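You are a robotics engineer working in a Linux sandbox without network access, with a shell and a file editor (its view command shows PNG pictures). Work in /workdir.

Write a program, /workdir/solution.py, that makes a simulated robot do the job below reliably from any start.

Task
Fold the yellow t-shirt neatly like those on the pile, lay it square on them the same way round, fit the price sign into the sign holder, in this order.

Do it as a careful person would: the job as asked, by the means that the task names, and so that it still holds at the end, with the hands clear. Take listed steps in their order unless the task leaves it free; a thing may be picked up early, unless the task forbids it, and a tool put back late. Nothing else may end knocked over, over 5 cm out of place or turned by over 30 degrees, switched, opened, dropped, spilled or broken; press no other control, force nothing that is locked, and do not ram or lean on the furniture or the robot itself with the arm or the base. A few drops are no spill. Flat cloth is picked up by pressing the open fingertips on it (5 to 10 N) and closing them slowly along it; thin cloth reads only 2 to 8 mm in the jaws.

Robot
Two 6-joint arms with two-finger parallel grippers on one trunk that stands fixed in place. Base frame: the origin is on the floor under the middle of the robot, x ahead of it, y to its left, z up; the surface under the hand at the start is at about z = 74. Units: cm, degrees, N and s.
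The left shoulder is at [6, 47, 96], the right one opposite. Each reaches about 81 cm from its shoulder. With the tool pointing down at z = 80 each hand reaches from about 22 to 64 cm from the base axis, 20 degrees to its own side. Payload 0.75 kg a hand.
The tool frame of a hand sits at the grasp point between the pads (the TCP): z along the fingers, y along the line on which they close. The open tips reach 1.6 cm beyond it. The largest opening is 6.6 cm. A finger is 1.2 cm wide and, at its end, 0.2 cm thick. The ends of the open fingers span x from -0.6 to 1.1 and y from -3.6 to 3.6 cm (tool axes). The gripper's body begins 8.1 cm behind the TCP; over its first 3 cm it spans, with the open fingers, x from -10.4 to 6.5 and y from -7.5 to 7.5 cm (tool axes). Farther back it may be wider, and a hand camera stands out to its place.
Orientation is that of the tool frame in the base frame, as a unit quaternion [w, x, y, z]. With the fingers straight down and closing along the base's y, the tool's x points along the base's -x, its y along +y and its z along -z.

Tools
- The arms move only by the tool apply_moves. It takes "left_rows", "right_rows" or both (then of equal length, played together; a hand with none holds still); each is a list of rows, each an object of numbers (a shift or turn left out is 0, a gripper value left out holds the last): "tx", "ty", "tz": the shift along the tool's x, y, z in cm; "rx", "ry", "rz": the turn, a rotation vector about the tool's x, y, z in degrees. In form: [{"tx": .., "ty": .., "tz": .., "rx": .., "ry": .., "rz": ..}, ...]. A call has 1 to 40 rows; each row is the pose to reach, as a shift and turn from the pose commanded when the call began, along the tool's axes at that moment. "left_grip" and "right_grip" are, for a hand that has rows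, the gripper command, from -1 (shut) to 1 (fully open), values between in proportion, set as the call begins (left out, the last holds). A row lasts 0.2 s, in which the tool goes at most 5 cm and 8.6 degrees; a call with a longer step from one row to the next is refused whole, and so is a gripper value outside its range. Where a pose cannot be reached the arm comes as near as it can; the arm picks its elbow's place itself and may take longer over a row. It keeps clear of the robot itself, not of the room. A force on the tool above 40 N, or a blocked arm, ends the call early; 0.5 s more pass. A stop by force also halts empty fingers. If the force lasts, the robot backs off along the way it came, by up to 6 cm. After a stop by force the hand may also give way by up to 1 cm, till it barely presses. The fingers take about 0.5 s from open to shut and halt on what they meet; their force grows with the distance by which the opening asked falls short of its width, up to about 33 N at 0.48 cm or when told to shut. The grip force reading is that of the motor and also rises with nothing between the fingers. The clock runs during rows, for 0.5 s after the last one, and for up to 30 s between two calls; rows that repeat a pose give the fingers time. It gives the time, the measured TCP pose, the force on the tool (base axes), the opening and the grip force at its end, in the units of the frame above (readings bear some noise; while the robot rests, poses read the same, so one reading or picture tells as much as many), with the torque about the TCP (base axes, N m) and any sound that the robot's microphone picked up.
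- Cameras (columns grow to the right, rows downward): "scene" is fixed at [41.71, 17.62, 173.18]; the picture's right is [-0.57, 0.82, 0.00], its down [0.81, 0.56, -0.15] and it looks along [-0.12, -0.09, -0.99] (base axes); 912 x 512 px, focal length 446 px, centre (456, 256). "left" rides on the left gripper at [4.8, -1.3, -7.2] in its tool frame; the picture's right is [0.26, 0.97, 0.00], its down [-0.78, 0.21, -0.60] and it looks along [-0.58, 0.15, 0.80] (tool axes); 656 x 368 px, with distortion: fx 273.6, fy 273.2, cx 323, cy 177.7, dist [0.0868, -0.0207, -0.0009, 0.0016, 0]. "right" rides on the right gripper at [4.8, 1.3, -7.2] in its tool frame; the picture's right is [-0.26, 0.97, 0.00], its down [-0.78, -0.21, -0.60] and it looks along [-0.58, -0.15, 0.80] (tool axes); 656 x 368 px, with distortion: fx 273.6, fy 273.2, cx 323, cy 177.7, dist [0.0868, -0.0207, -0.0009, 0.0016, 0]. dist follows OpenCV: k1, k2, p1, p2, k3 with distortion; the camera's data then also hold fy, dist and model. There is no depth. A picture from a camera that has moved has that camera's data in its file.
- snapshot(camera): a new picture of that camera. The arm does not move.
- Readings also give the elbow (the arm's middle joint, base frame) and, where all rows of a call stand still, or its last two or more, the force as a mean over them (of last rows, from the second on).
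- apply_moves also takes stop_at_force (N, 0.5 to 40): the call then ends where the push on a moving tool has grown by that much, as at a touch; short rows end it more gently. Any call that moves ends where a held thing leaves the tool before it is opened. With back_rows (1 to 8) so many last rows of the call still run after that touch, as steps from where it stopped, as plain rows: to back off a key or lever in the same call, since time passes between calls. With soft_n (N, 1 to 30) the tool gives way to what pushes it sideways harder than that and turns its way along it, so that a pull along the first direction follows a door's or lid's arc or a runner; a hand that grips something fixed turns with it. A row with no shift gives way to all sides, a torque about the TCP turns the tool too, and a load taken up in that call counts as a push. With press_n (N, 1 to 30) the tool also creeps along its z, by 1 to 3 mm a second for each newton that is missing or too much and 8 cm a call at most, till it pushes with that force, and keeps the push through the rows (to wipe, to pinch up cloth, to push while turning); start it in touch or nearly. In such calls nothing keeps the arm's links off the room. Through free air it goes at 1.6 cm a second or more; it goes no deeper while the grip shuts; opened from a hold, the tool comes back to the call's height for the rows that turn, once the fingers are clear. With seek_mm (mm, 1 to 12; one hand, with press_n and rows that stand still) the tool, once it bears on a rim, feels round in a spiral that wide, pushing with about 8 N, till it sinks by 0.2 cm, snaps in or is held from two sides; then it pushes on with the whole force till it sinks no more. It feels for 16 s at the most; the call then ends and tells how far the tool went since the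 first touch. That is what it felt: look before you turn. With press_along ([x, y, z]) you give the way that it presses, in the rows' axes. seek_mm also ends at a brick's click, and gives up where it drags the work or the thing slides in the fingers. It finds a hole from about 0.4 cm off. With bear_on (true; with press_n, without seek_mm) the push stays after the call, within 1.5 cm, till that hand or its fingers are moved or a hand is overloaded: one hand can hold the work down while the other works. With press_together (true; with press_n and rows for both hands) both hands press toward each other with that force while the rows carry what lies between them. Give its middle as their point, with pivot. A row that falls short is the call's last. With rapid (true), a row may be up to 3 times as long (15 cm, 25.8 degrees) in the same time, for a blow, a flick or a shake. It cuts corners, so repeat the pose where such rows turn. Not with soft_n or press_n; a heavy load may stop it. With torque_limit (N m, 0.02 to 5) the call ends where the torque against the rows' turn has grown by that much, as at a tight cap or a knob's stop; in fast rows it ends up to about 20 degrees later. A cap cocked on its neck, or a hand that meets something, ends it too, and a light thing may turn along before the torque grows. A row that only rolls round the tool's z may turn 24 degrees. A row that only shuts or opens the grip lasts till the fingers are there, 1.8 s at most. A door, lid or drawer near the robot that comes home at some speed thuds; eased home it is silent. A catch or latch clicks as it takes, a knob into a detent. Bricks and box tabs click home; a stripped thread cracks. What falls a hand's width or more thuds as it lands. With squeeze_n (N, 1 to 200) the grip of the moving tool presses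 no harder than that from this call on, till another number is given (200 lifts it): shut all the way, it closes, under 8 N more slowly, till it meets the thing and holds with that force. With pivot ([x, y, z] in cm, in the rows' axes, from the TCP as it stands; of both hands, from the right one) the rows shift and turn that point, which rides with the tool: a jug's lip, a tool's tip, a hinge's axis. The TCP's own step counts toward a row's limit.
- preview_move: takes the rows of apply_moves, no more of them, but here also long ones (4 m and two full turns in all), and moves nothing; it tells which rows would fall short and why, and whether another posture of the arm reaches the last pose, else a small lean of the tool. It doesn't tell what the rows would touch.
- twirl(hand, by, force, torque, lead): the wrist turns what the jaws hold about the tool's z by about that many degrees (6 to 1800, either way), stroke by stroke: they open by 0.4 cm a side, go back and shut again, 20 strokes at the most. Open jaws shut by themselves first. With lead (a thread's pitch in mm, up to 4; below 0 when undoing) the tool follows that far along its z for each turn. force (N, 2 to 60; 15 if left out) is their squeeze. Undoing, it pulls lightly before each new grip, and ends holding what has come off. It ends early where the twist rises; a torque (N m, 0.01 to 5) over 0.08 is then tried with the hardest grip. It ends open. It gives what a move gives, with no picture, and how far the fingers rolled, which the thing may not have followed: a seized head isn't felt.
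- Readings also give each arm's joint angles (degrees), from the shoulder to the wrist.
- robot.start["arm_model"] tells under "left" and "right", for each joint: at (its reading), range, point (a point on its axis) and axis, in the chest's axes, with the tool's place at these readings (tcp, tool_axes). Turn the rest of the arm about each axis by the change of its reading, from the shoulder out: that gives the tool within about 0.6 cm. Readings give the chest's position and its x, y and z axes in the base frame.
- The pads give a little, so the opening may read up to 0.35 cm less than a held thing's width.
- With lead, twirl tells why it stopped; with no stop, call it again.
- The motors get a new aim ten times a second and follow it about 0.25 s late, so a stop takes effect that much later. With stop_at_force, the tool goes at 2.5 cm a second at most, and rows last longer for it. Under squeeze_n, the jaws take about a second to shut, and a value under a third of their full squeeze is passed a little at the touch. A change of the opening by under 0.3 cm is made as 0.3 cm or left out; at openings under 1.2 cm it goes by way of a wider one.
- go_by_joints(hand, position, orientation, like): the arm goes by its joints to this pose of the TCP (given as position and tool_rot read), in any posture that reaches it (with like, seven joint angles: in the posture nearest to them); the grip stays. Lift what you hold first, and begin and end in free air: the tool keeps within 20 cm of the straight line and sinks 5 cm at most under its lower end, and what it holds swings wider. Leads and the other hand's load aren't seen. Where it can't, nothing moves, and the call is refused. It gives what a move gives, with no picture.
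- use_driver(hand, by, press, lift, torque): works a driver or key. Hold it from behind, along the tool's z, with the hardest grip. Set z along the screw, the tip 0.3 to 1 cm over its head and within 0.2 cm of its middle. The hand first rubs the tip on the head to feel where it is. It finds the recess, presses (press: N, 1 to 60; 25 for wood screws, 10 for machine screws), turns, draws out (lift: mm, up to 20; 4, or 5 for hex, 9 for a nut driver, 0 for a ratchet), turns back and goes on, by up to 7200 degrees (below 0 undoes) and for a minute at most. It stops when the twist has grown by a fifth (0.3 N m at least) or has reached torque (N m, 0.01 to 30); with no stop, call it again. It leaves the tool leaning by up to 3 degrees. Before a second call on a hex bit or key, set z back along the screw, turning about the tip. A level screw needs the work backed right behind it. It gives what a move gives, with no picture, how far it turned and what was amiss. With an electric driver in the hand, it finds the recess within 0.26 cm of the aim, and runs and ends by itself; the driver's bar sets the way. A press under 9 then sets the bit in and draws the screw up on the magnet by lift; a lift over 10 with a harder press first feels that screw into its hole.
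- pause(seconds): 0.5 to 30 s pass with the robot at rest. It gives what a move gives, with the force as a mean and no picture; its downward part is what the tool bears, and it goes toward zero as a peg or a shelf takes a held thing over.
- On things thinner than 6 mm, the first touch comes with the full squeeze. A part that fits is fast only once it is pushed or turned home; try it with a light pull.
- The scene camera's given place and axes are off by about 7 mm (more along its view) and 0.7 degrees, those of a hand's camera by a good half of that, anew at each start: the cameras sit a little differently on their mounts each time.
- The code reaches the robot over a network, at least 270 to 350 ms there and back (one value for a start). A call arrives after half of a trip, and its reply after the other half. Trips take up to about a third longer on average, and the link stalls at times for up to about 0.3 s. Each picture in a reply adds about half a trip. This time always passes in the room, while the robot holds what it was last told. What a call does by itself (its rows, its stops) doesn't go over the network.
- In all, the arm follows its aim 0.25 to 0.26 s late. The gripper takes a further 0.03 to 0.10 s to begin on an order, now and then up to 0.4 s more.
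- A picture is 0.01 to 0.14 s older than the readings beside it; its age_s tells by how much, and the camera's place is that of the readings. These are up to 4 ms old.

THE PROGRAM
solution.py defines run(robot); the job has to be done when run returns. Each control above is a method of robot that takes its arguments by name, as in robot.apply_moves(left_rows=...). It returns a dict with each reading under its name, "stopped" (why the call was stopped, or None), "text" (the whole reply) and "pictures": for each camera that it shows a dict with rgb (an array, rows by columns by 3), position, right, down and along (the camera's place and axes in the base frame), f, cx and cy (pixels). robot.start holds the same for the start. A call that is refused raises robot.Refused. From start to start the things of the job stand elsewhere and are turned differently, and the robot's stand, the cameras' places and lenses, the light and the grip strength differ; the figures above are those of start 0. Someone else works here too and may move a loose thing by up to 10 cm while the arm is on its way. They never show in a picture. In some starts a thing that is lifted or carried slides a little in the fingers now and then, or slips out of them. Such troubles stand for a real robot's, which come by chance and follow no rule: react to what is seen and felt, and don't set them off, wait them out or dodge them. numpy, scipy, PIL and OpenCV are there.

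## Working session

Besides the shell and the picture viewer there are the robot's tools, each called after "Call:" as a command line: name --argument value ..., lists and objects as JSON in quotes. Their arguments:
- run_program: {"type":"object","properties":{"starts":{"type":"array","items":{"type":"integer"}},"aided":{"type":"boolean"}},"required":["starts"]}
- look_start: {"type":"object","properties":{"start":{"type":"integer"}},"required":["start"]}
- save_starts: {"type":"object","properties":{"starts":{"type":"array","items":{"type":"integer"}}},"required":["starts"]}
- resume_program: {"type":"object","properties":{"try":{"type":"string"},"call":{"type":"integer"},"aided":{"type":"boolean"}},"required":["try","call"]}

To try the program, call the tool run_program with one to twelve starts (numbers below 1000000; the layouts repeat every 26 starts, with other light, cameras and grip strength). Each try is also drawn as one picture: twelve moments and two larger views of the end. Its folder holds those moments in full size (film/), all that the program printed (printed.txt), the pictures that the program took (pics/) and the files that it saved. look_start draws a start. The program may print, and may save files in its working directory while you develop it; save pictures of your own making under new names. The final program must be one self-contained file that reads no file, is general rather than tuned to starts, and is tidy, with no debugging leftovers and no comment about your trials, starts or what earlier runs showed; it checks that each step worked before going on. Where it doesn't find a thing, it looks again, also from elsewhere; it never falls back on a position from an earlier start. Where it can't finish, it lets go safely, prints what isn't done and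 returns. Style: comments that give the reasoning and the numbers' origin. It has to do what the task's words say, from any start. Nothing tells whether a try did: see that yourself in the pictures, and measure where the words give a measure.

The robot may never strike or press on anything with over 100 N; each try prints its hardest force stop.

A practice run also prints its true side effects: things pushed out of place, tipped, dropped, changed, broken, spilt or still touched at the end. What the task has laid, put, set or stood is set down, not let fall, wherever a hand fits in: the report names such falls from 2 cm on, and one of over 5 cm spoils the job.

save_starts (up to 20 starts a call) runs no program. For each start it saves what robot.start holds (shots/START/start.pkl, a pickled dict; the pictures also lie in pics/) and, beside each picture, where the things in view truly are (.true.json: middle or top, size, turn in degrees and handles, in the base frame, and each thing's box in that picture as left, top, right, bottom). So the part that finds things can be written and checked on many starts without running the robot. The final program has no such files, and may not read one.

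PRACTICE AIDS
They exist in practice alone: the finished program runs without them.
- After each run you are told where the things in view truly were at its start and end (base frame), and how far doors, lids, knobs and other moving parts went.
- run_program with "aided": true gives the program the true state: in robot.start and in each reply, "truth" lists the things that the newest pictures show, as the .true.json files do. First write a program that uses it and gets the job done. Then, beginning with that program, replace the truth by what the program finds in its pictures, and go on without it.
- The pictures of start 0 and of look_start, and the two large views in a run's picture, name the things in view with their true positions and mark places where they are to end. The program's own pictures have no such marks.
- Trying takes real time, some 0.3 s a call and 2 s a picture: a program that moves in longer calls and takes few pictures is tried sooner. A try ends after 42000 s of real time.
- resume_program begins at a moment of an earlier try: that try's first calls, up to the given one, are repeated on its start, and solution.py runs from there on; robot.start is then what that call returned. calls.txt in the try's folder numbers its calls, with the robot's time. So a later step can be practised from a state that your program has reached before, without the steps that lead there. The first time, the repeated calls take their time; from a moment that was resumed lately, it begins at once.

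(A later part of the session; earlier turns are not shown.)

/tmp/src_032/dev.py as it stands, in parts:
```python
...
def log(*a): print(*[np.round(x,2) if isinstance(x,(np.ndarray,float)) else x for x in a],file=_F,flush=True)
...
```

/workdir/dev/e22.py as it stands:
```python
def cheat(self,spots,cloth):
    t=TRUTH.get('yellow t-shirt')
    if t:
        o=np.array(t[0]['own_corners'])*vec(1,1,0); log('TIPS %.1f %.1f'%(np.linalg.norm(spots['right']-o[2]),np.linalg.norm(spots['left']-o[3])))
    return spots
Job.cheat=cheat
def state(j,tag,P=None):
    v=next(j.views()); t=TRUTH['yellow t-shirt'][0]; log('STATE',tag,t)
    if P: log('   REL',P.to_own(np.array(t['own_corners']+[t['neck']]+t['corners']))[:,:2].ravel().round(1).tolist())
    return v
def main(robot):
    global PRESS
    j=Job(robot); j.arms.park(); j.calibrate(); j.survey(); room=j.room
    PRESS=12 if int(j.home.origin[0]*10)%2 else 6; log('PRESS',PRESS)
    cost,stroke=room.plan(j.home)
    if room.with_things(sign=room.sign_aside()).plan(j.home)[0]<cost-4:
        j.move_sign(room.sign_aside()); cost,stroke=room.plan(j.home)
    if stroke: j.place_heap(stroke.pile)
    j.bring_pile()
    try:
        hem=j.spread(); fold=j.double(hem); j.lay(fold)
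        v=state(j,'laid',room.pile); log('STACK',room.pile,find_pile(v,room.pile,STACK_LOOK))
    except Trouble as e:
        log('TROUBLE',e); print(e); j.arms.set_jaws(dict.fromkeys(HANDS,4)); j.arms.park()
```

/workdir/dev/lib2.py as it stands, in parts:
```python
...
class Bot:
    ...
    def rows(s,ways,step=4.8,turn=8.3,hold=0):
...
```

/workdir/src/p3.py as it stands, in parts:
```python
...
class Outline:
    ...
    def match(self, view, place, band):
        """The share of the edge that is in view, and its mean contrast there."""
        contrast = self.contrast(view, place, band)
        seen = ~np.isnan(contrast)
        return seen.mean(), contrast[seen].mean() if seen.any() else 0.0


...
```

```bash
cd /workdir && for n in 55 56 58 59 62 67 70 72 74 75; do echo "== $n"; awk '/^DOUBLED \(/{f=1} f{print} /^STATE|^TROUBLE/{if(f)exit}' runs/033_start$n/log.txt | grep -E "pinch|carry" | sed -E 's/\[([0-9]+) (pinch|carry)[^]]*\]/\2/; s/ \[[^]]*\] e\[[^]]*\] F\[[^]]*\]//g; s/ q\[[^]]*\]//g' | tr '\n' ';' | sed 's/pinch //g; s/carry /C/g' | cut -c1-640; echo; done
```

```text
== 55
r o6.01 g0.0 | l o3.96 g0.1 ;r o6.01 g0.4 | l o4.0 g0.7 ;r o6.01 g0.6 ;r o1.26 g1.6 ;r o0.4 g26.3 ;r o0.4 g26.5 ;l o3.96 g0.3 ;l o1.12 g1.4 ;l o0.47 g8.3 ;l o0.47 g8.9 ;Cl o0.4 g7.2 | r o0.4 g26.2 ;Cl o0.43 g7.3 | r o0.4 g25.8 ;Cl o0.4 g7.3 | r o0.4 g26.2 ;Cl o0.4 g7.0 | r o0.4 g26.3 ;Cl o0.4 g7.5 | r o0.4 g26.2 ;Cl o0.4 g6.6 | r o0.4 g26.2 ;Cl o0.4 g7.3 | r o0.4 g26.3 ;Cl o0.4 g7.2 | r o0.36 g26.1 ;Cl o0.4 g7.2 | r o0.36 g26.0 ;Cl o0.4 g7.2 | r o0.36 g26.2 ;Cl o0.4 g6.8 | r o0.4 g26.3 ;Cl o0.4 g7.0 | r o0.4 g26.2 ;Cl o0.4 g6.8 | r o0.4 g26.0 ;

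== 56
r o5.99 g0.1 | l o4.0 g0.1 ;r o5.99 g0.0 | l o4.0 g0.1 ;r o5.99 g0.0 ;r o1.32 g0.0 ;r o0.39 g0.1 ;r o0.0 g18.0 ;l o4.0 g0.0 ;l o1.26 g0.0 ;l o0.28 g22.9 ;l o0.28 g21.6 ;r o6.02 g0.1 ;r o6.02 g0.0 ;r o6.02 g0.1 ;r o6.02 g0.2 ;r o1.2 g2.6 ;r o0.53 g7.3 ;r o0.42 g23.0 ;Cl o0.25 g20.7 | r o0.42 g22.7 ;Cl o0.25 g20.9 | r o0.39 g23.0 ['left hand out of reach, approached as far as the arm can: row 11 (row 11: the arm would meet the other arm; short by 2.0 cm and 5.0 degrees)'];Cl o0.25 g21.1 | r o0.39 g23.0 ;Cl o0.25 g20.8 | r o0.39 g23.3 ;Cl o0.25 g20.9 | r o0.39 g22.4 ;Cl o0.25 g20.7 | r o0.39 g22.7 ;Cl o0.22 g20.2 | r o0.39 g22.9 ;Cl o0

== 58
r o6.0 g0.0 | l o4.0 g0.1 ;r o6.0 g0.1 | l o4.03 g0.9 ;r o6.0 g0.1 ;r o1.33 g1.7 ;r o0.52 g11.3 ;r o0.46 g31.1 ;l o4.03 g1.0 ;l o1.19 g2.2 ;l o0.38 g5.7 ;l o0.38 g5.8 ;Cl o0.35 g5.1 | r o0.46 g31.0 ;Cl o0.38 g6.2 | r o0.46 g31.0 ;Cl o0.35 g4.7 | r o0.43 g31.2 ;Cl o0.35 g4.5 | r o0.43 g31.1 ;Cl o0.35 g4.7 | r o0.46 g30.7 ;Cl o0.35 g4.8 | r o0.46 g31.3 ;Cl o0.32 g5.0 | r o0.46 g30.8 ;Cl o0.32 g4.7 | r o0.46 g31.1 ;Cl o0.35 g4.5 | r o0.46 g31.0 ;Cl o0.32 g4.5 | r o0.46 g30.9 ;Cl o0.32 g4.7 | r o0.43 g30.9 ;Cl o0.32 g4.4 | r o0.43 g30.5 ;Cl o0.32 g4.6 | r o0.43 g30.5 ;

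== 59
r o5.96 g0.0 | l o3.98 g0.1 ;r o5.95 g0.2 | l o3.96 g0.0 ;r o5.95 g0.1 ;r o1.12 g1.1 ;r o0.5 g8.7 ;r o0.5 g8.7 ;l o3.96 g0.0 ;l o1.13 g2.3 ;l o0.36 g10.9 ;l o0.36 g10.9 ;Cl o0.34 g9.2 | r o0.48 g7.2 ;Cl o0.35 g10.1 | r o0.48 g7.2 ;Cl o0.34 g8.7 | r o0.48 g7.5 ;Cl o0.34 g8.9 | r o0.48 g7.2 ;Cl o0.34 g9.0 | r o0.46 g6.9 ;Cl o0.34 g8.8 | r o0.48 g7.4 ;Cl o0.34 g9.0 | r o0.48 g6.8 ;Cl o0.34 g9.3 | r o0.46 g7.0 ;Cl o0.34 g8.5 | r o0.48 g6.9 ;Cl o0.34 g8.5 | r o0.48 g7.0 ;Cl o0.32 g8.7 | r o0.46 g6.9 ;Cl o0.32 g8.5 | r o0.46 g7.0 ;Cl o0.32 g8.8 | r o0.46 g6.8 ;

== 62
r o6.04 g0.1 | l o4.03 g0.1 ;r o6.04 g0.0 | l o4.03 g0.0 ;r o6.04 g0.1 ;r o1.24 g0.1 ;r o0.31 g0.0 ;r o0.0 g23.9 ;l o4.03 g0.1 ;l o1.08 g1.1 ;l o0.43 g3.8 ;l o0.43 g3.6 ;r o6.01 g0.1 ;r o6.01 g0.1 ;r o6.01 g0.2 ;r o6.01 g0.3 ;r o1.33 g2.5 ;r o0.53 g14.3 ;r o0.47 g30.0 ;Cl o0.25 g30.4 | r o0.47 g30.1 ;Cl o0.28 g30.2 | r o0.47 g30.0 ;Cl o0.25 g30.3 | r o0.47 g29.7 ;Cl o0.25 g30.0 | r o0.47 g29.9 ['right hand out of reach, approached as far as the arm can: row 1 (row 1: the arm would meet the other arm; short by 1.4 cm and 3.0 degrees)'];Cl o0.28 g29.6 | r o0.47 g29.9 ;Cl o0.25 g30.2 | r o0.47 g30.3 ['stopped in row 3 (left hand): the 

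== 67
r o6.0 g0.0 | l o3.95 g0.0 ;r o6.0 g0.2 | l o3.95 g0.1 ;r o6.0 g0.2 ;r o1.16 g1.5 ;r o0.48 g5.7 ;r o0.47 g6.1 ;l o3.95 g0.1 ;l o1.13 g1.4 ;l o0.34 g2.5 ;l o0.23 g32.1 ;Cl o0.21 g31.9 | r o0.45 g4.9 ;Cl o0.21 g32.1 | r o0.45 g4.9 ;Cl o0.21 g31.7 | r o0.45 g4.5 ;Cl o0.21 g32.0 | r o0.44 g4.1 ;Cl o0.21 g32.1 | r o0.44 g4.8 ;Cl o0.21 g32.5 | r o0.44 g4.6 ;Cl o0.21 g31.8 | r o0.44 g4.3 ;Cl o0.21 g31.9 | r o0.44 g4.4 ;Cl o0.21 g32.2 | r o0.44 g4.3 ;Cl o0.21 g32.1 | r o0.44 g4.5 ;Cl o0.21 g32.3 | r o0.44 g4.1 ;Cl o0.21 g31.6 | r o0.44 g4.6 ;Cl o0.21 g31.9 | r o0.44 g4.9 ;

== 70
r o6.01 g0.1 | l o3.99 g0.0 ;r o6.01 g0.0 | l o3.96 g0.1 ;r o5.97 g0.0 ;r o1.25 g1.3 ;r o0.49 g4.2 ;r o0.46 g3.8 ;l o3.96 g0.1 ;l o1.39 g0.9 ;l o0.4 g1.5 ['stopped in row 1 (left hand): the held thing left the tool; the commanded pose is now the measured one'];l o0.23 g21.9 ;Cl o0.2 g21.9 | r o0.4 g2.4 ;Cl o0.2 g22.0 | r o0.3 g21.7 ;Cl o0.2 g22.6 | r o0.3 g21.8 ;Cl o0.2 g21.7 | r o0.3 g22.1 ;Cl o0.2 g21.8 | r o0.3 g22.0 ;Cl o0.2 g21.9 | r o0.3 g22.0 ;Cl o0.2 g21.8 | r o0.3 g22.1 ;Cl o0.2 g21.2 | r o0.3 g22.0 ;Cl o0.2 g21.5 | r o0.3 g22.0 ;Cl o0.2 g22.3 | r o0.3 g21.7 ;Cl o0.2 g22.0 | r o0.3 g22.5 ;Cl o0.2 g21.5 | r o0.3 g22.2 ;Cl o0

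== 72
r o5.98 g0.1 | l o4.0 g0.0 ;r o5.98 g0.1 | l o4.03 g0.6 ;r o6.01 g0.2 ;r o1.3 g1.5 ;r o0.49 g7.0 ;r o0.42 g25.0 ;l o4.03 g0.9 ;l o1.25 g2.2 ;l o0.39 g2.0 ;l o0.39 g2.9 ;Cl o0.23 g24.9 | r o0.39 g25.4 ;Cl o0.23 g24.8 | r o0.39 g25.6 ;Cl o0.23 g25.0 | r o0.39 g25.2 ;Cl o0.23 g25.1 | r o0.39 g24.9 ;Cl o0.23 g25.0 | r o0.39 g24.5 ;Cl o0.23 g24.9 | r o0.39 g25.3 ;Cl o0.23 g25.1 | r o0.39 g24.8 ;Cl o0.23 g25.0 | r o0.39 g25.5 ;Cl o0.23 g24.7 | r o0.39 g25.3 ;Cl o0.23 g25.0 | r o0.39 g25.1 ;Cl o0.21 g25.1 | r o0.39 g24.8 ;Cl o0.21 g24.8 | r o0.39 g25.3 ;Cl o0.21 g24.9 | r o0.39 g25.2 ;

== 74
r o5.96 g0.0 | l o3.98 g0.0 ;r o5.96 g0.0 | l o3.98 g0.3 ;r o5.96 g0.0 ;r o1.14 g2.9 ;r o0.48 g7.1 ;r o0.4 g30.6 ;l o3.98 g0.3 ;l o1.36 g1.4 ;l o0.4 g27.4 ;l o0.4 g28.5 ;Cl o0.38 g28.1 | r o0.4 g30.8 ;Cl o0.38 g28.2 | r o0.4 g31.2 ;Cl o0.38 g27.1 | r o0.4 g31.1 ;Cl o0.36 g27.6 | r o0.4 g30.7 ;Cl o0.36 g27.5 | r o0.4 g30.9 ;Cl o0.36 g26.9 | r o0.4 g31.3 ;Cl o0.36 g27.2 | r o0.4 g31.0 ;Cl o0.36 g27.7 | r o0.4 g30.9 ;Cl o0.36 g27.4 | r o0.4 g31.1 ;Cl o0.36 g27.1 | r o0.4 g31.3 ;Cl o0.36 g27.0 | r o0.38 g30.6 ;Cl o0.36 g27.1 | r o0.38 g31.0 ;Cl o0.36 g27.1 | r o0.38 g31.2 ;

== 75
r o5.94 g0.1 | l o4.03 g0.1 ;r o5.97 g0.3 | l o3.99 g0.7 ;r o5.97 g0.3 ;r o1.29 g1.9 ;r o0.49 g6.8 ;r o0.4 g33.4 ;l o3.96 g0.3 ;l o1.16 g1.8 ;l o0.43 g5.3 ['stopped in row 1 (left hand): the held thing left the tool; the commanded pose is now the measured one'];l o0.43 g4.9 ;Cl o0.43 g4.9 | r o0.4 g33.1 ;Cl o0.43 g4.4 | r o0.4 g32.8 ;Cl o0.43 g5.3 | r o0.4 g33.4 ;Cl o0.4 g4.7 | r o0.4 g32.6 ;Cl o0.4 g4.3 | r o0.4 g33.3 ;Cl o0.4 g4.2 | r o0.4 g33.5 ;Cl o0.4 g4.8 | r o0.4 g33.3 ;Cl o0.4 g4.1 | r o0.4 g32.4 ;Cl o0.4 g4.2 | r o0.4 g33.4 ;Cl o0.0 g26.1 | r o0.4 g32.6 ['stopped in row 3 (left hand): the held thing left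 the tool; the comma
```

```bash
cd /workdir && cat > dev/gs.py <<'E'
import sys,re,glob
for run in sys.argv[1:]:
  for f in sorted(glob.glob(f'/workdir/runs/{run}_start*/log.txt')):
    t0=0; rows=[]
    for l in open(f):
        m=re.match(r'\[(\d+) (\w+) t=([\d.]+)',l)
        if not m: continue
        t=float(m[3]); hs=re.findall(r'(\w) \[[^]]*\] e\[[^]]*\] F\[([^]]*)\] o([\d.-]+) g([\d.-]+)',l)
        rows.append((int(m[1]),m[2],t-t0,hs,'left the tool' in l)); t0=t
    for i,r in enumerate(rows):
        if r[1]=='pinch' and len(r[3])==1 and 0.9<float(r[3][0][2])<1.7:
            h=r[3][0][0]; seq=[x for x in rows[i:i+3] if x[1]=='pinch' and len(x[3])==1 and x[3][0][0]==h]
            nxt=[next(((a[2],a[3]) for a in x[3] if a[0]==h),None) for x in rows[i+len(seq):i+14] if x[1]=='carry'][:2]
            print(f[14:25].replace('_start',' '),r[0],h,' '.join('%.1fs o%s g%-4s%s|'%(x[2],x[3][0][2],x[3][0][3],'!' if x[4] else '') for x in seq),*[n and 'o%s g%s'%n for n in nxt])
E
python3 dev/gs.py 033
```

```text
033 53 35 l 1.7s o1.12 g1.4 | 1.6s o0.4 g0.8 | 1.3s o0.18 g29.3| o0.16 g28.5 o0.16 g29.2
033 53 39 r 1.8s o1.36 g0.8 | 1.6s o0.36 g3.3 | 5.9s o0.36 g3.1 | o0.38 g3.4 o0.4 g4.2
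033 53 59 l 1.5s o1.18 g1.9 | 1.1s o0.52 g11.1| 1.3s o0.42 g28.8| o0.4 g29.0 o0.36 g29.3
033 53 63 r 1.6s o1.04 g3.9 | 1.1s o0.52 g11.9| 1.2s o0.46 g29.4| o0.42 g28.5 o0.4 g29.3
033 55 49 l 1.7s o1.12 g2.1 | 1.6s o0.43 g12.0| 5.8s o0.43 g12.4| o0.29 g33.0 o0.29 g32.9
033 55 53 r 1.3s o1.3 g0.2 | 1.6s o0.4 g1.8 | 1.3s o0.29 g32.8| o0.25 g33.1 o0.25 g33.3
033 55 73 l 1.2s o1.3 g1.1 | 2.9s o0.47 g3.7 !| 1.2s o0.29 g33.3| o0.29 g33.3 o0.25 g33.6
033 55 77 r 1.7s o1.3 g0.0 | 1.6s o0.43 g5.3 | 5.8s o0.43 g5.2 | o0.43 g4.5 o0.4 g4.4
033 55 102 r 2.0s o1.26 g1.6 | 1.6s o0.4 g26.3| 1.1s o0.4 g26.5| o0.4 g26.2 o0.4 g25.8
033 55 106 l 1.6s o1.12 g1.4 | 1.1s o0.47 g8.3 | 5.9s o0.47 g8.9 | o0.4 g7.2 o0.43 g7.3
033 56 34 l 1.2s o1.32 g1.0 | 1.1s o0.42 g4.2 | 5.8s o0.42 g4.8 | o0.36 g3.0
033 56 59 l 1.4s o1.2 g2.0 | 1.9s o0.45 g3.2 !| 5.9s o0.45 g2.9 | o0.45 g3.7 o0.45 g3.2
033 56 63 r 2.1s o1.34 g0.0 | 1.5s o0.45 g4.7 | 5.8s o0.45 g4.6 | o0.45 g4.4 o0.45 g4.5
033 56 83 l 2.1s o1.23 g0.0 | 1.5s o0.48 g4.7 | 5.8s o0.48 g5.2 | o0.45 g4.2 o0.42 g4.0
033 56 87 r 1.9s o1.29 g0.0 | 1.9s o0.42 g3.3 | 5.9s o0.42 g3.5 | o0.39 g3.3 o0.39 g2.7
033 56 112 r 1.5s o1.32 g0.0 | 1.5s o0.39 g0.1 | 1.3s o0.0 g18.0|
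033 56 116 l 1.6s o1.26 g0.0 | 1.6s o0.28 g22.9| 1.2s o0.28 g21.6| o0.25 g20.7 o0.25 g20.9
033 56 123 r 2.6s o1.2 g2.6 | 1.3s o0.53 g7.3 | 1.0s o0.42 g23.0| o0.42 g22.7 o0.39 g23.0
033 58 45 l 1.4s o1.22 g1.5 | 1.5s o0.38 g4.9 | 5.8s o0.38 g4.5 | o0.38 g4.9 o0.38 g4.4
033 58 49 r 1.5s o1.28 g0.1 | 1.5s o0.41 g1.2 | 1.1s o0.29 g31.0| o0.26 g31.1 o0.26 g31.0
033 58 69 l 1.9s o1.25 g0.0 | 1.5s o0.49 g5.5 | 1.2s o0.32 g30.3| o0.32 g29.6 o0.32 g29.0
033 58 73 r 1.6s o1.3 g0.3 | 1.1s o0.38 g4.0 | 5.9s o0.38 g3.8 | o0.23 g31.1 o0.2 g30.7
033 58 98 r 1.8s o1.33 g1.7 | 1.6s o0.52 g11.3| 1.1s o0.46 g31.1| o0.46 g31.0 o0.46 g31.0
033 58 102 l 1.6s o1.19 g2.2 | 1.0s o0.38 g5.7 | 5.8s o0.38 g5.8 | o0.35 g5.1 o0.38 g6.2
033 59 49 l 1.5s o1.09 g1.5 | 1.0s o0.41 g12.6| 5.9s o0.41 g12.5| o0.39 g12.1 o0.39 g12.3
033 59 53 r 1.2s o1.37 g3.1 | 1.1s o0.41 g2.1 | 1.0s o0.25 g32.7| o0.24 g33.3 o0.24 g33.2
033 59 73 l 1.6s o1.26 g1.5 | 1.1s o0.5 g6.4 | 5.8s o0.49 g6.5 | o0.43 g4.4 o0.41 g3.1
033 59 77 r 1.8s o1.19 g0.3 | 1.6s o0.41 g7.8 | 5.8s o0.41 g6.8 | o0.36 g6.3 o0.36 g6.9
033 59 102 r 2.6s o1.12 g1.1 | 1.0s o0.5 g8.7 | 5.9s o0.5 g8.7 | o0.48 g7.2 o0.48 g7.2
033 59 106 l 1.7s o1.13 g2.3 | 1.5s o0.36 g10.9| 5.8s o0.36 g10.9| o0.34 g9.2 o0.35 g10.1
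033 62 38 l 1.9s o1.12 g1.0 | 1.6s o0.37 g9.3 | 5.8s o0.37 g9.6 | o0.34 g9.7 o0.37 g9.6
033 62 42 r 1.3s o1.27 g0.4 | 1.5s o0.31 g1.4 | 1.2s o0.22 g30.1| o0.22 g30.3 o0.22 g29.9
033 62 62 l 1.6s o1.15 g1.3 | 1.0s o0.47 g5.6 | 5.8s o0.47 g5.8 | o0.43 g4.4 o0.43 g4.3
033 62 66 r 2.1s o1.33 g0.1 | 1.5s o0.43 g4.8 | 5.9s o0.43 g4.8 | o0.4 g4.2 o0.37 g3.7
033 62 91 r 1.2s o1.24 g0.1 | 1.6s o0.31 g0.0 | 1.0s o0.0 g23.9|
033 62 95 l 1.9s o1.08 g1.1 | 1.0s o0.43 g3.8 | 6.0s o0.43 g3.6 | o0.25 g30.4 o0.28 g30.2
033 62 102 r 2.0s o1.33 g2.5 | 1.6s o0.53 g14.3| 1.2s o0.47 g30.0| o0.47 g30.1 o0.47 g30.0
033 67 66 l 1.2s o1.32 g0.6 | 1.6s o0.43 g4.4 !| 5.8s o0.43 g4.4 | o0.44 g4.5 o0.44 g4.7
033 67 70 r 1.2s o1.27 g0.0 | 1.5s o0.4 g2.2 | 1.3s o0.29 g32.0| o0.28 g32.1 o0.28 g31.7
033 67 90 l 1.6s o1.13 g1.2 | 1.5s o0.39 g10.2| 5.8s o0.39 g10.3| o0.37 g9.9 o0.37 g10.1
033 67 94 r 2.0s o1.25 g0.1 | 1.5s o0.46 g4.8 | 5.8s o0.46 g4.8 | o0.43 g3.9 o0.42 g3.2
033 67 119 r 2.2s o1.16 g1.5 | 1.0s o0.48 g5.7 | 5.8s o0.47 g6.1 | o0.45 g4.9 o0.45 g4.9
033 67 123 l 2.1s o1.13 g1.4 | 1.6s o0.34 g2.5 | 1.2s o0.23 g32.1| o0.21 g31.9 o0.21 g32.1
033 70 56 l 1.9s o1.16 g1.0 | 1.5s o0.4 g1.7 | 1.2s o0.3 g21.9| o0.3 g22.2
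033 70 81 l 1.6s o1.19 g1.0 | 1.9s o0.43 g3.6 !| 5.8s o0.43 g3.6 | o0.43 g3.2 o0.43 g3.9
033 70 85 r 2.1s o1.35 g0.0 | 1.6s o0.49 g4.1 | 5.8s o0.49 g4.0 | o0.46 g4.1 o0.43 g3.2
033 70 105 l 2.2s o1.16 g1.8 | 1.0s o0.46 g6.8 | 5.8s o0.46 g6.8 | o0.43 g6.3 o0.4 g6.0
033 70 109 r 2.1s o1.12 g0.3 | 1.6s o0.43 g2.7 | 5.7s o0.43 g2.1 | o0.23 g22.4 o0.2 g22.2
033 70 134 r 1.6s o1.25 g1.3 | 1.6s o0.49 g4.2 | 5.8s o0.46 g3.8 | o0.4 g2.4 o0.3 g21.7
033 70 138 l 1.8s o1.39 g0.9 | 1.6s o0.4 g1.5 !| 1.0s o0.23 g21.9| o0.2 g21.9 o0.2 g22.0
033 72 45 l 2.2s o1.33 g0.0 | 1.0s o0.42 g5.0 | 5.8s o0.42 g4.4 | o0.36 g3.7 o0.36 g3.0
033 72 49 r 1.4s o1.27 g0.3 | 1.2s o0.47 g3.3 | 1.0s o0.29 g24.6| o0.29 g24.8 o0.29 g25.2
033 72 69 l 2.3s o1.35 g0.2 | 1.6s o0.31 g0.1 | 1.2s o0.18 g25.5| o0.18 g25.2 o0.21 g24.5
033 72 73 r 1.4s o1.27 g1.4 | 1.6s o0.44 g0.0 | 1.2s o0.21 g24.9| o0.21 g25.3 o0.18 g24.8
033 72 98 r 1.6s o1.3 g1.5 | 1.5s o0.49 g7.0 | 1.4s o0.42 g25.0| o0.39 g25.4 o0.39 g25.6
033 72 102 l 1.6s o1.25 g2.2 | 1.5s o0.39 g2.0 | 5.9s o0.39 g2.9 | o0.23 g24.9 o0.23 g24.8
033 74 50 l 1.7s o1.14 g1.3 | 1.0s o0.36 g9.6 | 5.8s o0.36 g9.4 | o0.34 g8.7 o0.36 g8.2
033 74 54 r 1.2s o1.26 g0.3 | 1.0s o0.42 g2.4 | 1.2s o0.28 g31.5| o0.28 g30.9 o0.28 g31.3
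033 74 74 l 1.6s o1.24 g0.5 | 1.1s o0.5 g6.0 | 5.8s o0.5 g6.2 | o0.42 g3.8 o0.4 g2.7
033 74 78 r 1.5s o1.24 g0.7 | 1.0s o0.48 g5.9 | 5.8s o0.48 g5.7 | o0.4 g3.1 o0.28 g31.2
033 74 103 r 2.0s o1.14 g2.9 | 1.6s o0.48 g7.1 | 1.3s o0.4 g30.6| o0.4 g30.8 o0.4 g31.2
033 74 107 l 1.2s o1.36 g1.4 | 1.5s o0.4 g27.4| 1.0s o0.4 g28.5| o0.38 g28.1 o0.38 g28.2
033 75 65 l 2.1s o1.09 g0.6 | 1.6s o0.46 g4.1 | 5.8s o0.46 g4.0 | o0.43 g3.8 o0.43 g3.6
033 75 69 r 1.3s o1.29 g0.9 | 1.5s o0.4 g0.6 | 1.3s o0.23 g32.6| o0.23 g33.0 o0.23 g32.7
033 75 89 l 1.5s o1.16 g0.8 | 1.0s o0.4 g10.2| 5.8s o0.46 g4.3 | o0.43 g4.0 o0.26 g33.0
033 75 93 r 1.4s o1.06 g1.2 | 1.1s o0.43 g4.4 | 5.8s o0.43 g4.2 | o0.4 g3.3 o0.26 g32.8
033 75 118 r 2.0s o1.29 g1.9 | 1.6s o0.49 g6.8 | 1.0s o0.4 g33.4| o0.4 g33.1 o0.4 g32.8
033 75 122 l 2.2s o1.16 g1.8 | 1.8s o0.43 g5.3 !| 5.8s o0.43 g4.9 | o0.43 g4.9 o0.43 g4.4
```

```bash
cd /workdir && python3 dev/gs.py 032 | cut -c1-120 | awk 'NR%2==0' | head -45; grep -n "squeeze" /tmp/src_03*/p5.py | head; grep -n -A12 "for hand in grips:" /tmp/src_031/p5.py | head -20
```

```text
032 0/ 48 r 1.4s o1.29 g0.1 | 1.6s o0.3 g33.3| o0.26 g33.3 o0.26 g33.4
032 0/ 71 r 1.6s o1.29 g0.0 | 1.6s o0.26 g32.7| o0.23 g33.1 o0.26 g33.2
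032 0/ 91 l 1.2s o1.39 g1.2 | 1.5s o0.0 g25.9| 1.7s o3.99 g0.0 | o0.36 g33.1 o0.36 g33.2
032 0/ 101 l 2.3s o1.12 g1.8 | 1.6s o0.4 g33.1| o0.36 g33.1 o0.36 g33.2
032 13 78 l 1.5s o1.12 g1.7 | 1.6s o0.36 g33.2| o0.33 g33.4 o0.33 g33.1
032 13 101 l 1.7s o1.25 g0.1 | 1.6s o0.4 g32.7| o0.36 g32.8 o0.33 g33.2
032 17 70 l 2.2s o1.08 g0.4 | 1.7s o0.48 g4.0 | o0.32 g33.1 o0.32 g33.2
032 17 93 l 1.7s o1.28 g0.1 | 1.6s o0.18 g33.2| o0.18 g33.0 o0.18 g32.4
032 17 113 r 1.8s o1.22 g2.6 | 1.6s o0.62 g19.3| o0.6 g18.7 o0.6 g19.0
032 18 80 l 1.4s o1.33 g1.0 | 1.6s o0.34 g6.3 | o0.34 g5.8
032 18 96 r 5.8s o1.33 g0.7 | 1.6s o0.44 g3.9 | o0.41 g3.1 o0.41 g3.0
032 18 119 r 1.5s o1.12 g0.0 | 1.0s o0.34 g8.1 | o0.34 g8.5 o0.34 g8.0
032 18 139 l 1.4s o1.16 g1.2 | 1.6s o0.27 g4.5 | o0.24 g3.7 o0.27 g4.7
032 2/ 48 r 1.2s o1.3 g0.6 | 1.7s o0.25 g31.8| o0.22 g32.0 o0.22 g32.1
032 2/ 71 r 2.2s o1.33 g0.1 | 1.6s o0.37 g3.5 | o0.22 g31.6 o0.22 g32.2
032 2/ 91 l 1.7s o1.24 g2.9 | 1.1s o0.37 g3.6 | o0.19 g31.8 o0.19 g31.8
032 20 60 r 1.3s o1.3 g1.2 | 1.6s o0.12 g27.1| o0.12 g26.5 o0.12 g26.4
032 20 86 r 1.6s o1.36 g0.2 | 1.5s o0.0 g21.0| 1.8s o3.51 g0.0 |
032 20 99 r 1.3s o1.3 g0.1 | 1.7s o0.0 g21.0|
032 22 48 r 1.9s o1.26 g0.1 | 1.5s o0.28 g32.5| o0.25 g31.8 o0.25 g31.7
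032 22 71 r 1.6s o1.12 g1.4 | 1.5s o0.42 g11.2| o0.39 g11.0 o0.39 g10.5
032 22 91 l 1.2s o1.32 g0.9 | 1.6s o0.0 g24.6| 1.6s o4.0 g0.0 | o0.45 g32.2 o0.42 g31.8
032 22 101 l 1.5s o1.09 g1.3 | 1.6s o0.48 g31.8| o0.45 g32.2 o0.42 g31.8
032 23 69 r 1.3s o1.24 g0.1 | 1.6s o0.36 g6.5 | o0.32 g6.0 o0.32 g5.5
032 23 92 r 1.7s o1.16 g0.6 | 1.5s o0.36 g8.9 | o0.36 g8.3 o0.36 g7.9
032 23 112 l 1.3s o1.36 g1.1 | 1.1s o0.0 g26.2| 1.8s o4.0 g0.1 | o0.16 g33.4 o0.16 g33.0
032 25 34 l 1.9s o1.3 g0.1 | 1.6s o0.37 g3.4 | o0.34 g3.3
032 25 81 r 2.2s o1.3 g0.1 | 1.5s o0.47 g5.6 | o0.43 g6.0 o0.43 g4.2
032 25 104 r 2.2s o1.33 g0.1 | 1.5s o0.47 g5.7 | o0.47 g5.7 o0.47 g4.8
032 25 124 l 1.3s o1.3 g0.6 | 1.0s o0.19 g23.9| o0.19 g23.8 o0.19 g24.6
032 5/ 79 l 2.2s o1.12 g2.2 | 1.5s o0.35 g9.9 | o0.35 g9.2 o0.35 g9.4
032 5/ 102 l 2.2s o1.29 g0.1 | 1.5s o0.45 g7.5 | o0.42 g6.4 o0.38 g5.8
032 5/ 122 r 1.7s o1.33 g0.9 | 1.5s o0.45 g31.8| o0.45 g31.8 o0.45 g32.4
032 8/ 45 l 1.7s o1.12 g1.4 | 1.5s o0.36 g31.2| o0.34 g31.0 o0.34 g31.2
032 8/ 68 l 2.0s o1.09 g0.2 | 1.6s o0.47 g3.8 | o0.31 g30.8 o0.31 g30.7
032 8/ 88 r 1.7s o1.35 g2.7 | 1.6s o0.52 g6.6 | o0.49 g6.8 o0.49 g6.8
032 9/ 50 l 1.5s o1.05 g1.9 | 1.7s o0.42 g5.3 | o0.4 g4.3 o0.4 g4.9
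032 9/ 73 l 1.6s o1.25 g0.9 | 1.2s o0.45 g5.1 | o0.25 g33.5 o0.25 g32.7
032 9/ 93 r 2.4s o1.35 g0.9 | 1.6s o0.65 g12.6| o0.65 g11.7 o0.65 g12.1
258:            for hand in grips:
259-                arms.play({hand: [arms.aimed[hand]] * 5}, **arms.pressing(hand, force))
260-                arms.set_jaws({hand: 1.3}, **arms.pressing(hand, force))
261-                # Only a plain call shuts the jaws with their full force.
262-                point, turn = arms.aimed[hand]
263-                arms.play({hand: [(point - 0.3 * UP, turn)]}, {hand: 0})
264-                self.grip_test(hand)  #DEV
265-            # After a miss the fingers try again farther in.
266-            grips = {hand: grip._replace(spot=grip.spot + 1.2 * grip.inward)
267-                     for hand, grip in grips.items() if arms.opening(hand) < HELD}
268-            if not grips:
269-                return headings
270-        raise Trouble("the fingers get no hold of the cloth")
```

```bash
cd /workdir && python3 dev/gs.py 031 | cut -c1-120 | awk 'NR%2==0' | head -40; sed -n 130,142p runs/033_start70/calls.txt | cut -c1-260
```

```text
031 1/ 70 r 1.6s o1.2 g1.3 | 1.5s o0.38 g5.8 | o0.38 g5.8 o0.38 g5.7
031 1/ 95 r 1.6s o1.13 g1.0 | 1.1s o0.38 g12.1| o0.38 g12.2 o0.38 g11.4
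031 1/ 116 l 1.2s o1.32 g0.1 | 1.5s o0.0 g24.5| 1.9s o4.01 g0.0 | o0.17 g33.0
031 1/ 126 l 5.8s o1.32 g1.0 | 1.1s o0.38 g4.5 | o0.17 g33.0 o0.17 g32.8
031 11 53 r 1.6s o1.19 g0.9 | 1.6s o0.34 g6.0 | o0.31 g4.5 o0.31 g4.5
031 11 78 r 1.7s o1.26 g0.1 | 1.5s o0.2 g32.9| o0.2 g32.8 o0.2 g32.8
031 11 98 l 1.4s o1.33 g1.0 | 1.0s o0.0 g22.4| 2.2s o4.01 g0.1 | o0.2 g32.8 o0.2 g33.2
031 11 108 l 1.9s o1.33 g0.4 | 1.3s o0.2 g32.9| o0.2 g32.8 o0.2 g33.2
031 12 73 r 1.2s o1.29 g0.2 | 1.6s o0.27 g33.0| o0.27 g32.4 o0.27 g33.0
031 12 97 r 1.5s o1.06 g1.3 | 1.6s o0.46 g6.5 | o0.46 g5.7 o0.46 g5.7
031 12 119 l 2.4s o1.1 g1.6 | 1.5s o0.19 g33.0| o0.19 g32.8 o0.15 g32.9
031 14 62 l 2.1s o1.25 g0.0 | 1.0s o0.44 g5.0 | o0.28 g33.1 o0.28 g32.8
031 14 87 l 1.9s o1.34 g0.0 | 1.5s o0.46 g5.5 | o0.23 g33.1 o0.22 g32.8
031 14 109 r 1.8s o1.18 g3.7 | 1.0s o0.47 g33.4| o0.46 g33.0 o0.46 g33.0
031 14 117 l 1.6s o1.13 g2.9 | 1.2s o0.26 g6.5 | o0.24 g5.4 o0.24 g5.6
031 16 49 r 1.3s o1.25 g0.0 | 1.5s o0.4 g2.4 | o0.3 g24.9 o0.3 g25.0
031 16 74 r 1.2s o1.3 g0.7 | 1.5s o0.4 g7.3 | o0.38 g7.2 o0.38 g6.7
031 16 95 l 1.6s o1.23 g3.0 | 1.0s o0.4 g3.9 | o0.17 g25.2 o0.17 g25.1
031 19 49 r 2.2s o1.28 g0.1 | 1.0s o0.32 g21.7| o0.32 g22.0 o0.32 g22.1
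031 19 72 r 1.6s o1.3 g0.1 | 1.2s o0.43 g4.6 | o0.41 g3.7 o0.38 g4.1
031 19 93 l 1.3s o1.28 g0.2 | 1.1s o0.0 g17.7| 1.9s o4.0 g0.1 |
031 19 103 l 1.7s o1.3 g0.0 | 1.6s o0.0 g17.1|
031 2/ 49 r 1.9s o1.3 g0.0 | 1.6s o0.4 g12.2| o0.4 g12.0 o0.4 g12.0
031 2/ 73 r 1.7s o1.18 g0.9 | 1.6s o0.37 g7.4 | o0.34 g6.3 o0.31 g5.6
031 2/ 94 l 1.2s o1.33 g0.0 | 1.6s o0.0 g22.5| 1.1s o2.08 g0.0 |
031 2/ 104 l 1.4s o1.27 g0.1 | 1.5s o0.0 g25.5|
031 24 70 r 1.3s o1.28 g0.3 | 1.0s o0.19 g33.3| o0.17 g32.5 o0.17 g32.9
031 24 94 r 1.4s o1.12 g0.8 | 1.0s o0.31 g33.4| o0.29 g33.3 o0.27 g32.6
031 24 114 l 2.3s o1.29 g0.1 | 1.1s o0.0 g25.2| 1.8s o4.0 g0.1 | o0.19 g33.5 o0.19 g33.0
031 3/ 49 l 1.9s o1.16 g1.4 | 1.7s o0.41 g10.6| o0.38 g9.5 o0.38 g9.7
031 3/ 73 l 2.2s o1.13 g1.6 | 1.6s o0.32 g9.5 | o0.32 g9.6 o0.29 g8.1
031 3/ 95 r 2.8s o1.13 g1.8 | 1.1s o0.43 g32.9| o0.43 g32.7 o0.43 g33.4
031 6/ 49 l 1.6s o1.33 g3.5 | 1.1s o0.67 g9.8 | o0.48 g24.3 o0.48 g23.9
031 6/ 76 l 1.6s o1.33 g3.1 | 1.5s o0.44 g4.4 | o0.22 g23.6 o0.22 g24.0
031 6/ 98 r 1.5s o1.18 g1.7 | 1.0s o0.33 g24.0| o0.33 g24.2 o0.33 g23.8
031 7/ 49 l 1.5s o1.33 g1.6 | 1.1s o0.5 g5.9 | o0.4 g3.2 o0.4 g3.1
031 7/ 74 l 1.3s o1.3 g0.3 | 1.1s o0.52 g2.7 | o0.29 g23.5 o0.25 g23.3
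031 7/ 96 r 1.5s o1.21 g3.6 | 1.5s o0.67 g10.5|
031 7/ 105 l 2.2s o1.3 g0.0 | 1.1s o0.0 g18.5| 1.9s o4.0 g0.0 | o0.38 g3.9 o0.32 g2.9
031 9/ 50 l 1.6s o1.2 g1.3 | 1.5s o0.4 g6.4 | o0.4 g6.1 o0.4 g5.7
130 281.8 s snapshot
131 284.0 s apply_moves
132 285.4 s apply_moves
133 287.2 s apply_moves
134 288.8 s apply_moves
135 290.4 s apply_moves
136 296.2 s apply_moves
137 298.0 s apply_moves
138 299.8 s apply_moves
139 301.4 s apply_moves
140 302.4 s apply_moves
141 304.6 s apply_moves
142 307.9 s apply_moves
```

```bash
cd /workdir && grep -n -A14 "def grip_test" dev/e22.py /tmp/src_031/dev.py 2>/dev/null | head -30; grep -h -B1 -A1 "grip_test" runs/031_start{1,3,7}/log.txt | sed -E 's/ \[[^]]*\] e\[[^]]*\] F\[[^]]*\]//g; s/ q\[[^]]*\]//g' | cut -c1-110 | head -50
```

```text
/tmp/src_031/dev.py:46:def grip_test(self,hand):
/tmp/src_031/dev.py-47-    a=self.arms
/tmp/src_031/dev.py-48-    if a.reply[hand+'_grip_force']<15 and a.opening(hand)>HELD:
/tmp/src_031/dev.py-49-        g=[(a.opening(hand),a.reply[hand+'_grip_force'])]
/tmp/src_031/dev.py-50-        a.set_jaws({hand:0},squeeze_n=GT.setdefault(hand,40)); g.append((a.opening(hand),a.reply[hand+'_grip_force']))
/tmp/src_031/dev.py-51-        log('GRIP',hand,g)
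/tmp/src_031/dev.py-52-GT={}
/tmp/src_031/dev.py-53-Job.grip_test=grip_test
[67 pinch t=119.9 w=348] l o0.38 g6.5 
[68 grip_test t=121.0 w=362] l o0.38 g6.4 
GRIP left [(0.38, 6.5), (0.38, 6.4)]
--
[71 pinch t=126.1 w=445] r o0.38 g5.8 
[72 grip_test t=127.3 w=466] r o0.38 g5.9 
GRIP right [(0.38, 5.8), (0.38, 5.9)]
--
[92 pinch t=172.2 w=858] l o0.36 g12.1 
[93 grip_test t=173.2 w=875] l o0.36 g12.4 
GRIP left [(0.36, 12.1), (0.36, 12.4)]
--
[96 pinch t=177.8 w=948] r o0.38 g12.1 
[97 grip_test t=178.8 w=969] r o0.38 g11.8 
GRIP right [(0.38, 12.1), (0.38, 11.8)]
--
[127 pinch t=240.3 w=1816] l o0.38 g4.5 
[128 grip_test t=241.3 w=1845] l o0.38 g4.4 
GRIP left [(0.38, 4.5), (0.38, 4.4)]
--
[50 pinch t=99.4 w=385] l o0.41 g10.6 
[51 grip_test t=100.5 w=403] l o0.41 g10.1 
GRIP left [(0.41, 10.6), (0.41, 10.1)]
--
[74 pinch t=152.3 w=872] l o0.32 g9.5 
[75 grip_test t=153.4 w=883] l o0.32 g9.9 
GRIP left [(0.32, 9.5), (0.32, 9.9)]
--
[78 pinch t=158.6 w=947] r o0.49 g5.6 
[79 grip_test t=159.7 w=962] r o0.49 g5.8 
GRIP right [(0.49, 5.6), (0.49, 5.8)]
--
[50 pinch t=96.6 w=370] l o0.5 g5.9 
[51 grip_test t=97.7 w=392] l o0.52 g5.7 
GRIP left [(0.5, 5.9), (0.52, 5.7)]
--
[54 pinch t=102.8 w=489] r o0.4 g2.2 
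[55 grip_test t=103.8 w=508] r o0.4 g3.0 
GRIP right [(0.4, 2.2), (0.4, 3.0)]
--
[75 pinch t=150.8 w=877] l o0.52 g2.7 
[76 grip_test t=151.9 w=890] l o0.52 g3.3 
GRIP left [(0.52, 2.7), (0.52, 3.3)]
--
[79 pinch t=156.6 w=940] r o0.49 g5.0 
[80 grip_test t=157.7 w=952] r o0.49 g4.8 
GRIP right [(0.49, 5.0), (0.49, 4.8)]
--
[97 pinch t=194.3 w=1343] r o0.67 g10.5 
[98 grip_test t=195.4 w=1376] r o0.67 g10.6 
```

```bash
cd /workdir && for n in 55 56 74; do echo "== $n"; awk '/^STATE home/{f=1} f{print}' runs/033_start$n/log.txt | grep -E "^(SIGN|CLOSE|TEXT|STAND UP|FOOT|SEATED|  snap.*right)|stand_sign_up|set_down|Trouble" | sed -E 's/ q\[[^]]*\]//g; s/np.float[0-9]*//g' | cut -c1-170 | head -30; done
```

```text
== 55
SIGN (35.8 -24.0 h112.9) True
SIGN (34.5 -23.5 h115.6) True
  snap 152 right ([32.5, -25.4, 74.6], -67.0, 90) ([55.1, -14.5], 4.0) ([55.0, -13.9], 1.0)
CLOSE [((0.8254465), (1.0), (38.7 -14.2 h89.3))]
  snap 155 right ([32.5, -25.4, 74.6], -67.0, 90) ([55.1, -14.5], 4.0) ([55.0, -13.9], 1.0)
CLOSE [((0.40780324), (3.0), (34.5 -26.2 h112.7))]
SIGN (34.6 -23.5 h115.7) True
  snap 169 right ([32.5, -25.4, 74.6], -67.0, 90) ([55.1, -14.5], 4.0) ([55.0, -13.9], 1.0)
CLOSE [((0.40473312), (3.0), (34.5 -26.2 h113.0))]
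SIGN (34.5 -23.4 h116.6) True
  snap 183 right ([32.5, -25.4, 74.6], -67.0, 90) ([55.1, -14.5], 4.0) ([55.0, -13.9], 1.0)
CLOSE [((0.4071419), (3.0), (34.5 -26.2 h112.8))]
SIGN (34.6 -23.5 h115.6) True
  snap 197 right ([32.5, -25.4, 74.6], -67.0, 90) ([55.1, -14.5], 4.0) ([55.0, -13.9], 1.0)
CLOSE [((0.4055104), (3.0), (34.5 -26.2 h112.8))]
SIGN (34.6 -23.5 h116.2) True
  snap 211 right ([32.5, -25.4, 74.6], -67.0, 90) ([55.1, -14.5], 4.0) ([55.0, -13.9], 1.0)
CLOSE [((0.40985125), (3.0), (34.5 -26.2 h112.7))]
SIGN (34.6 -23.5 h115.7) True
  snap 225 right ([32.5, -25.4, 74.6], -67.0, 90) ([55.1, -14.5], 4.0) ([55.0, -13.9], 1.0)
CLOSE [((0.40789536), (3.0), (34.5 -26.2 h112.8))]
SIGN (34.7 -23.9 h115.0) True
  snap 239 right ([32.5, -25.4, 74.6], -67.0, 90) ([55.1, -14.5], 4.0) ([55.0, -13.9], 1.0)
CLOSE [((0.4089985), (3.0), (34.8 -27.2 h112.4))]
SIGN (34.6 -23.5 h115.8) True
    raise Trouble("the sign cannot be picked up")
<run_path>.Trouble: the sign cannot be picked up
== 56
SIGN (39.7 -6.9 h105.7) True
SIGN (42.3 -6.6 h14.9) False
  snap 201 right ([42.2, -7.1, 74.6], -74.0, 90) ([66.0, 9.5], 0.0) ([66.1, 9.8], 3.0)
CLOSE [((0.8736496), (1.5), (38.4 5.7 h90.3))]
  snap 205 right ([42.2, -7.1, 74.6], -74.0, 90) ([66.0, 9.5], 0.0) ([66.1, 9.8], 3.0)
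CLOSE [((0.7060645), (1.0), (41.8 -6.7 h17.0))]
TEXT (41.8 -6.7 h17.0) [ 1.04 -0.2  75.2 ]
STAND UP 1.5 [42.94 -6.33 75.74] [-0.08 -0.03 -1.  ] [37.73 -4.43 75.74] [-0.08 -0.03 -1.  ]
[206 stand_sign_up t=430.1 w=3674] r [42.9 -6.3 77.8] e[-0.3 -0.2 -0.4] F[1 1 0] o6.61 g0.1 
[207 stand_sign_up t=431.5 w=3675] r [42.8 -6.4 75.4] e[-0.6 -0.5 -0.7] F[-5 -5  3] o6.58 g0.0 
[208 stand_sign_up t=433.2 w=3676] r [42.9 -6.2 75.4] e[-0.4 -0.3 -0.7] F[-5 -6  2] o4.9 g22.9 
[209 stand_sign_up t=435.1 w=3678] r [37.8 -4.8 81.5] e[-0.3 -0.6 -2.5] F[4 5 0] o4.9 g23.1 
[210 set_down t=436.9 w=3680] r [37.9 -4.4 76.3] e[-0.  -0.2 -0.3] F[1 1 0] o4.9 g22.5 
[211 set_down t=438.1 w=3682] r [37.9 -4.5 76.1] e[-0.1 -0.5 -0.6] F[-2 -3  1] o4.9 g23.0 
[212 set_down t=439.9 w=3683] r [37.8 -4.5 75.4] e[-0.1 -0.5 -1.4] F[-2 -4  7] o4.9 g23.0 
SIGN (36.5 -4.4 h108.4) True
  snap 222 right ([37.1, -5.1, 74.6], -74.0, 90) ([66.0, 9.5], 0.0) ([66.1, 9.8], 3.0)
CLOSE [((0.4727811), (2.0), (38.5 -6.3 h106.3))]
SIGN (36.5 -4.4 h107.8) True
  snap 238 right ([37.1, -5.1, 74.6], -74.0, 90) ([66.0, 9.5], 0.0) ([66.1, 9.8], 3.0)
CLOSE [((0.47161686), (2.0), (38.4 -6.3 h106.0))]
SIGN (37.2 -4.6 h17.5) False
  snap 254 right ([37.1, -5.1, 74.6], -74.0, 90) ([66.0, 9.5], 0.0) ([66.1, 9.8], 3.0)
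CLOSE [((0.716541), (1.0), (36.7 -4.7 h17.5))]
TEXT (36.7 -4.7 h17.5) [ 1.03 -0.18 75.2 ]
STAND UP 1.5 [37.95 -4.31 75.76] [-0.17 -0.05 -0.98] [37.85 -4.35 75.76] [-0.17 -0.05 -0.98]
[255 stand_sign_up t=513.5 w=3743] r [37.8 -4.3 77.9] e[-0.4 -0.2 -0.1] F[ 0  1 -1] o6.61 g0.1 
[256 stand_sign_up t=515.0 w=3744] r [37.9 -4.3 75.3] e[-0.6 -0.3 -0.7] F[-5 -5  2] o6.61 g0.1 
[257 stand_sign_up t=516.7 w=3746] r [38.1 -4.2 75.2] e[-0.4 -0.2 -0.7] F[-2 -2  3] o4.9 g23.3 
[258 stand_sign_up t=518.5 w=3748] r [37.6 -4.9 80.9] e[-0.5 -0.6 -3. ] F[ 0  1 -2] o4.9 g22.9 
== 74
SIGN (35.6 -15.8 h75.6) True
SIGN (38.2 -16.7 h167.6) False
  snap 152 right ([37.4, -17.0, 74.6], -102.0, 90) ([58.0, -3.9], -5.0) ([57.7, -4.9], -9.0)
CLOSE [((0.8527972), (1.0), (38.4 -4.5 h90.9))]
  snap 155 right ([37.4, -17.0, 74.6], -102.0, 90) ([58.0, -3.9], -5.0) ([57.7, -4.9], -9.0)
CLOSE [((0.8731775), (0.5), (37.1 -17.8 h168.6))]
TEXT (37.1 -17.8 h168.6) [-5.90e-01 -7.00e-02  7.52e+01]
STAND UP 3.95 [ 39.13 -18.23  75.65] [-0.63  0.13 -0.77] [ 33.36 -15.19  78.53] [ 0.65 -0.4  -0.64]
[156 stand_sign_up t=299.9 w=2971] r [ 38.5 -18.4  77.7] e[-0.5 -0.2 -0.2] F[-3 -1  2] o6.56 g0.0 
[157 stand_sign_up t=301.4 w=2972] r [ 38.9 -18.1  75.8] e[-0.6 -0.1 -0. ] F[-8 -5  8] o6.56 g0.1 
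[158 stand_sign_up t=302.8 w=2973] r [ 39.  -18.2  75.8] e[-0.4 -0.2  0. ] F[-6 -5 10] o1.08 g31.3 
  snap 165 right ([36.9, -17.5, 76.5], 79.0, 90)
  snap 168 right ([36.9, -17.5, 76.5], 79.0, 90)
SIGN (36.5 -18.2 h170.5) True
  snap 175 right ([36.9, -17.5, 76.5], 79.0, 90) ([58.0, -3.9], -5.0) ([57.7, -4.9], -9.0)
CLOSE [((0.791832), (2.5), (36.7 -18.3 h170.2))]
FOOT [38.51 -4.77 75.02]
  snap 195 right ([38.4, -4.1, 77.1], -179.0, 90) ([58.0, -3.9], -5.0) ([57.7, -4.9], -9.0)
CLOSE [((0.7626975), (1.5), (38.4 -4.5 h90.6))]
CLOSE [((0.61462486), (-1.0), (38.3 -4.6 h86.4))]
SEATED [-0.15  0.11  0.  ]
```

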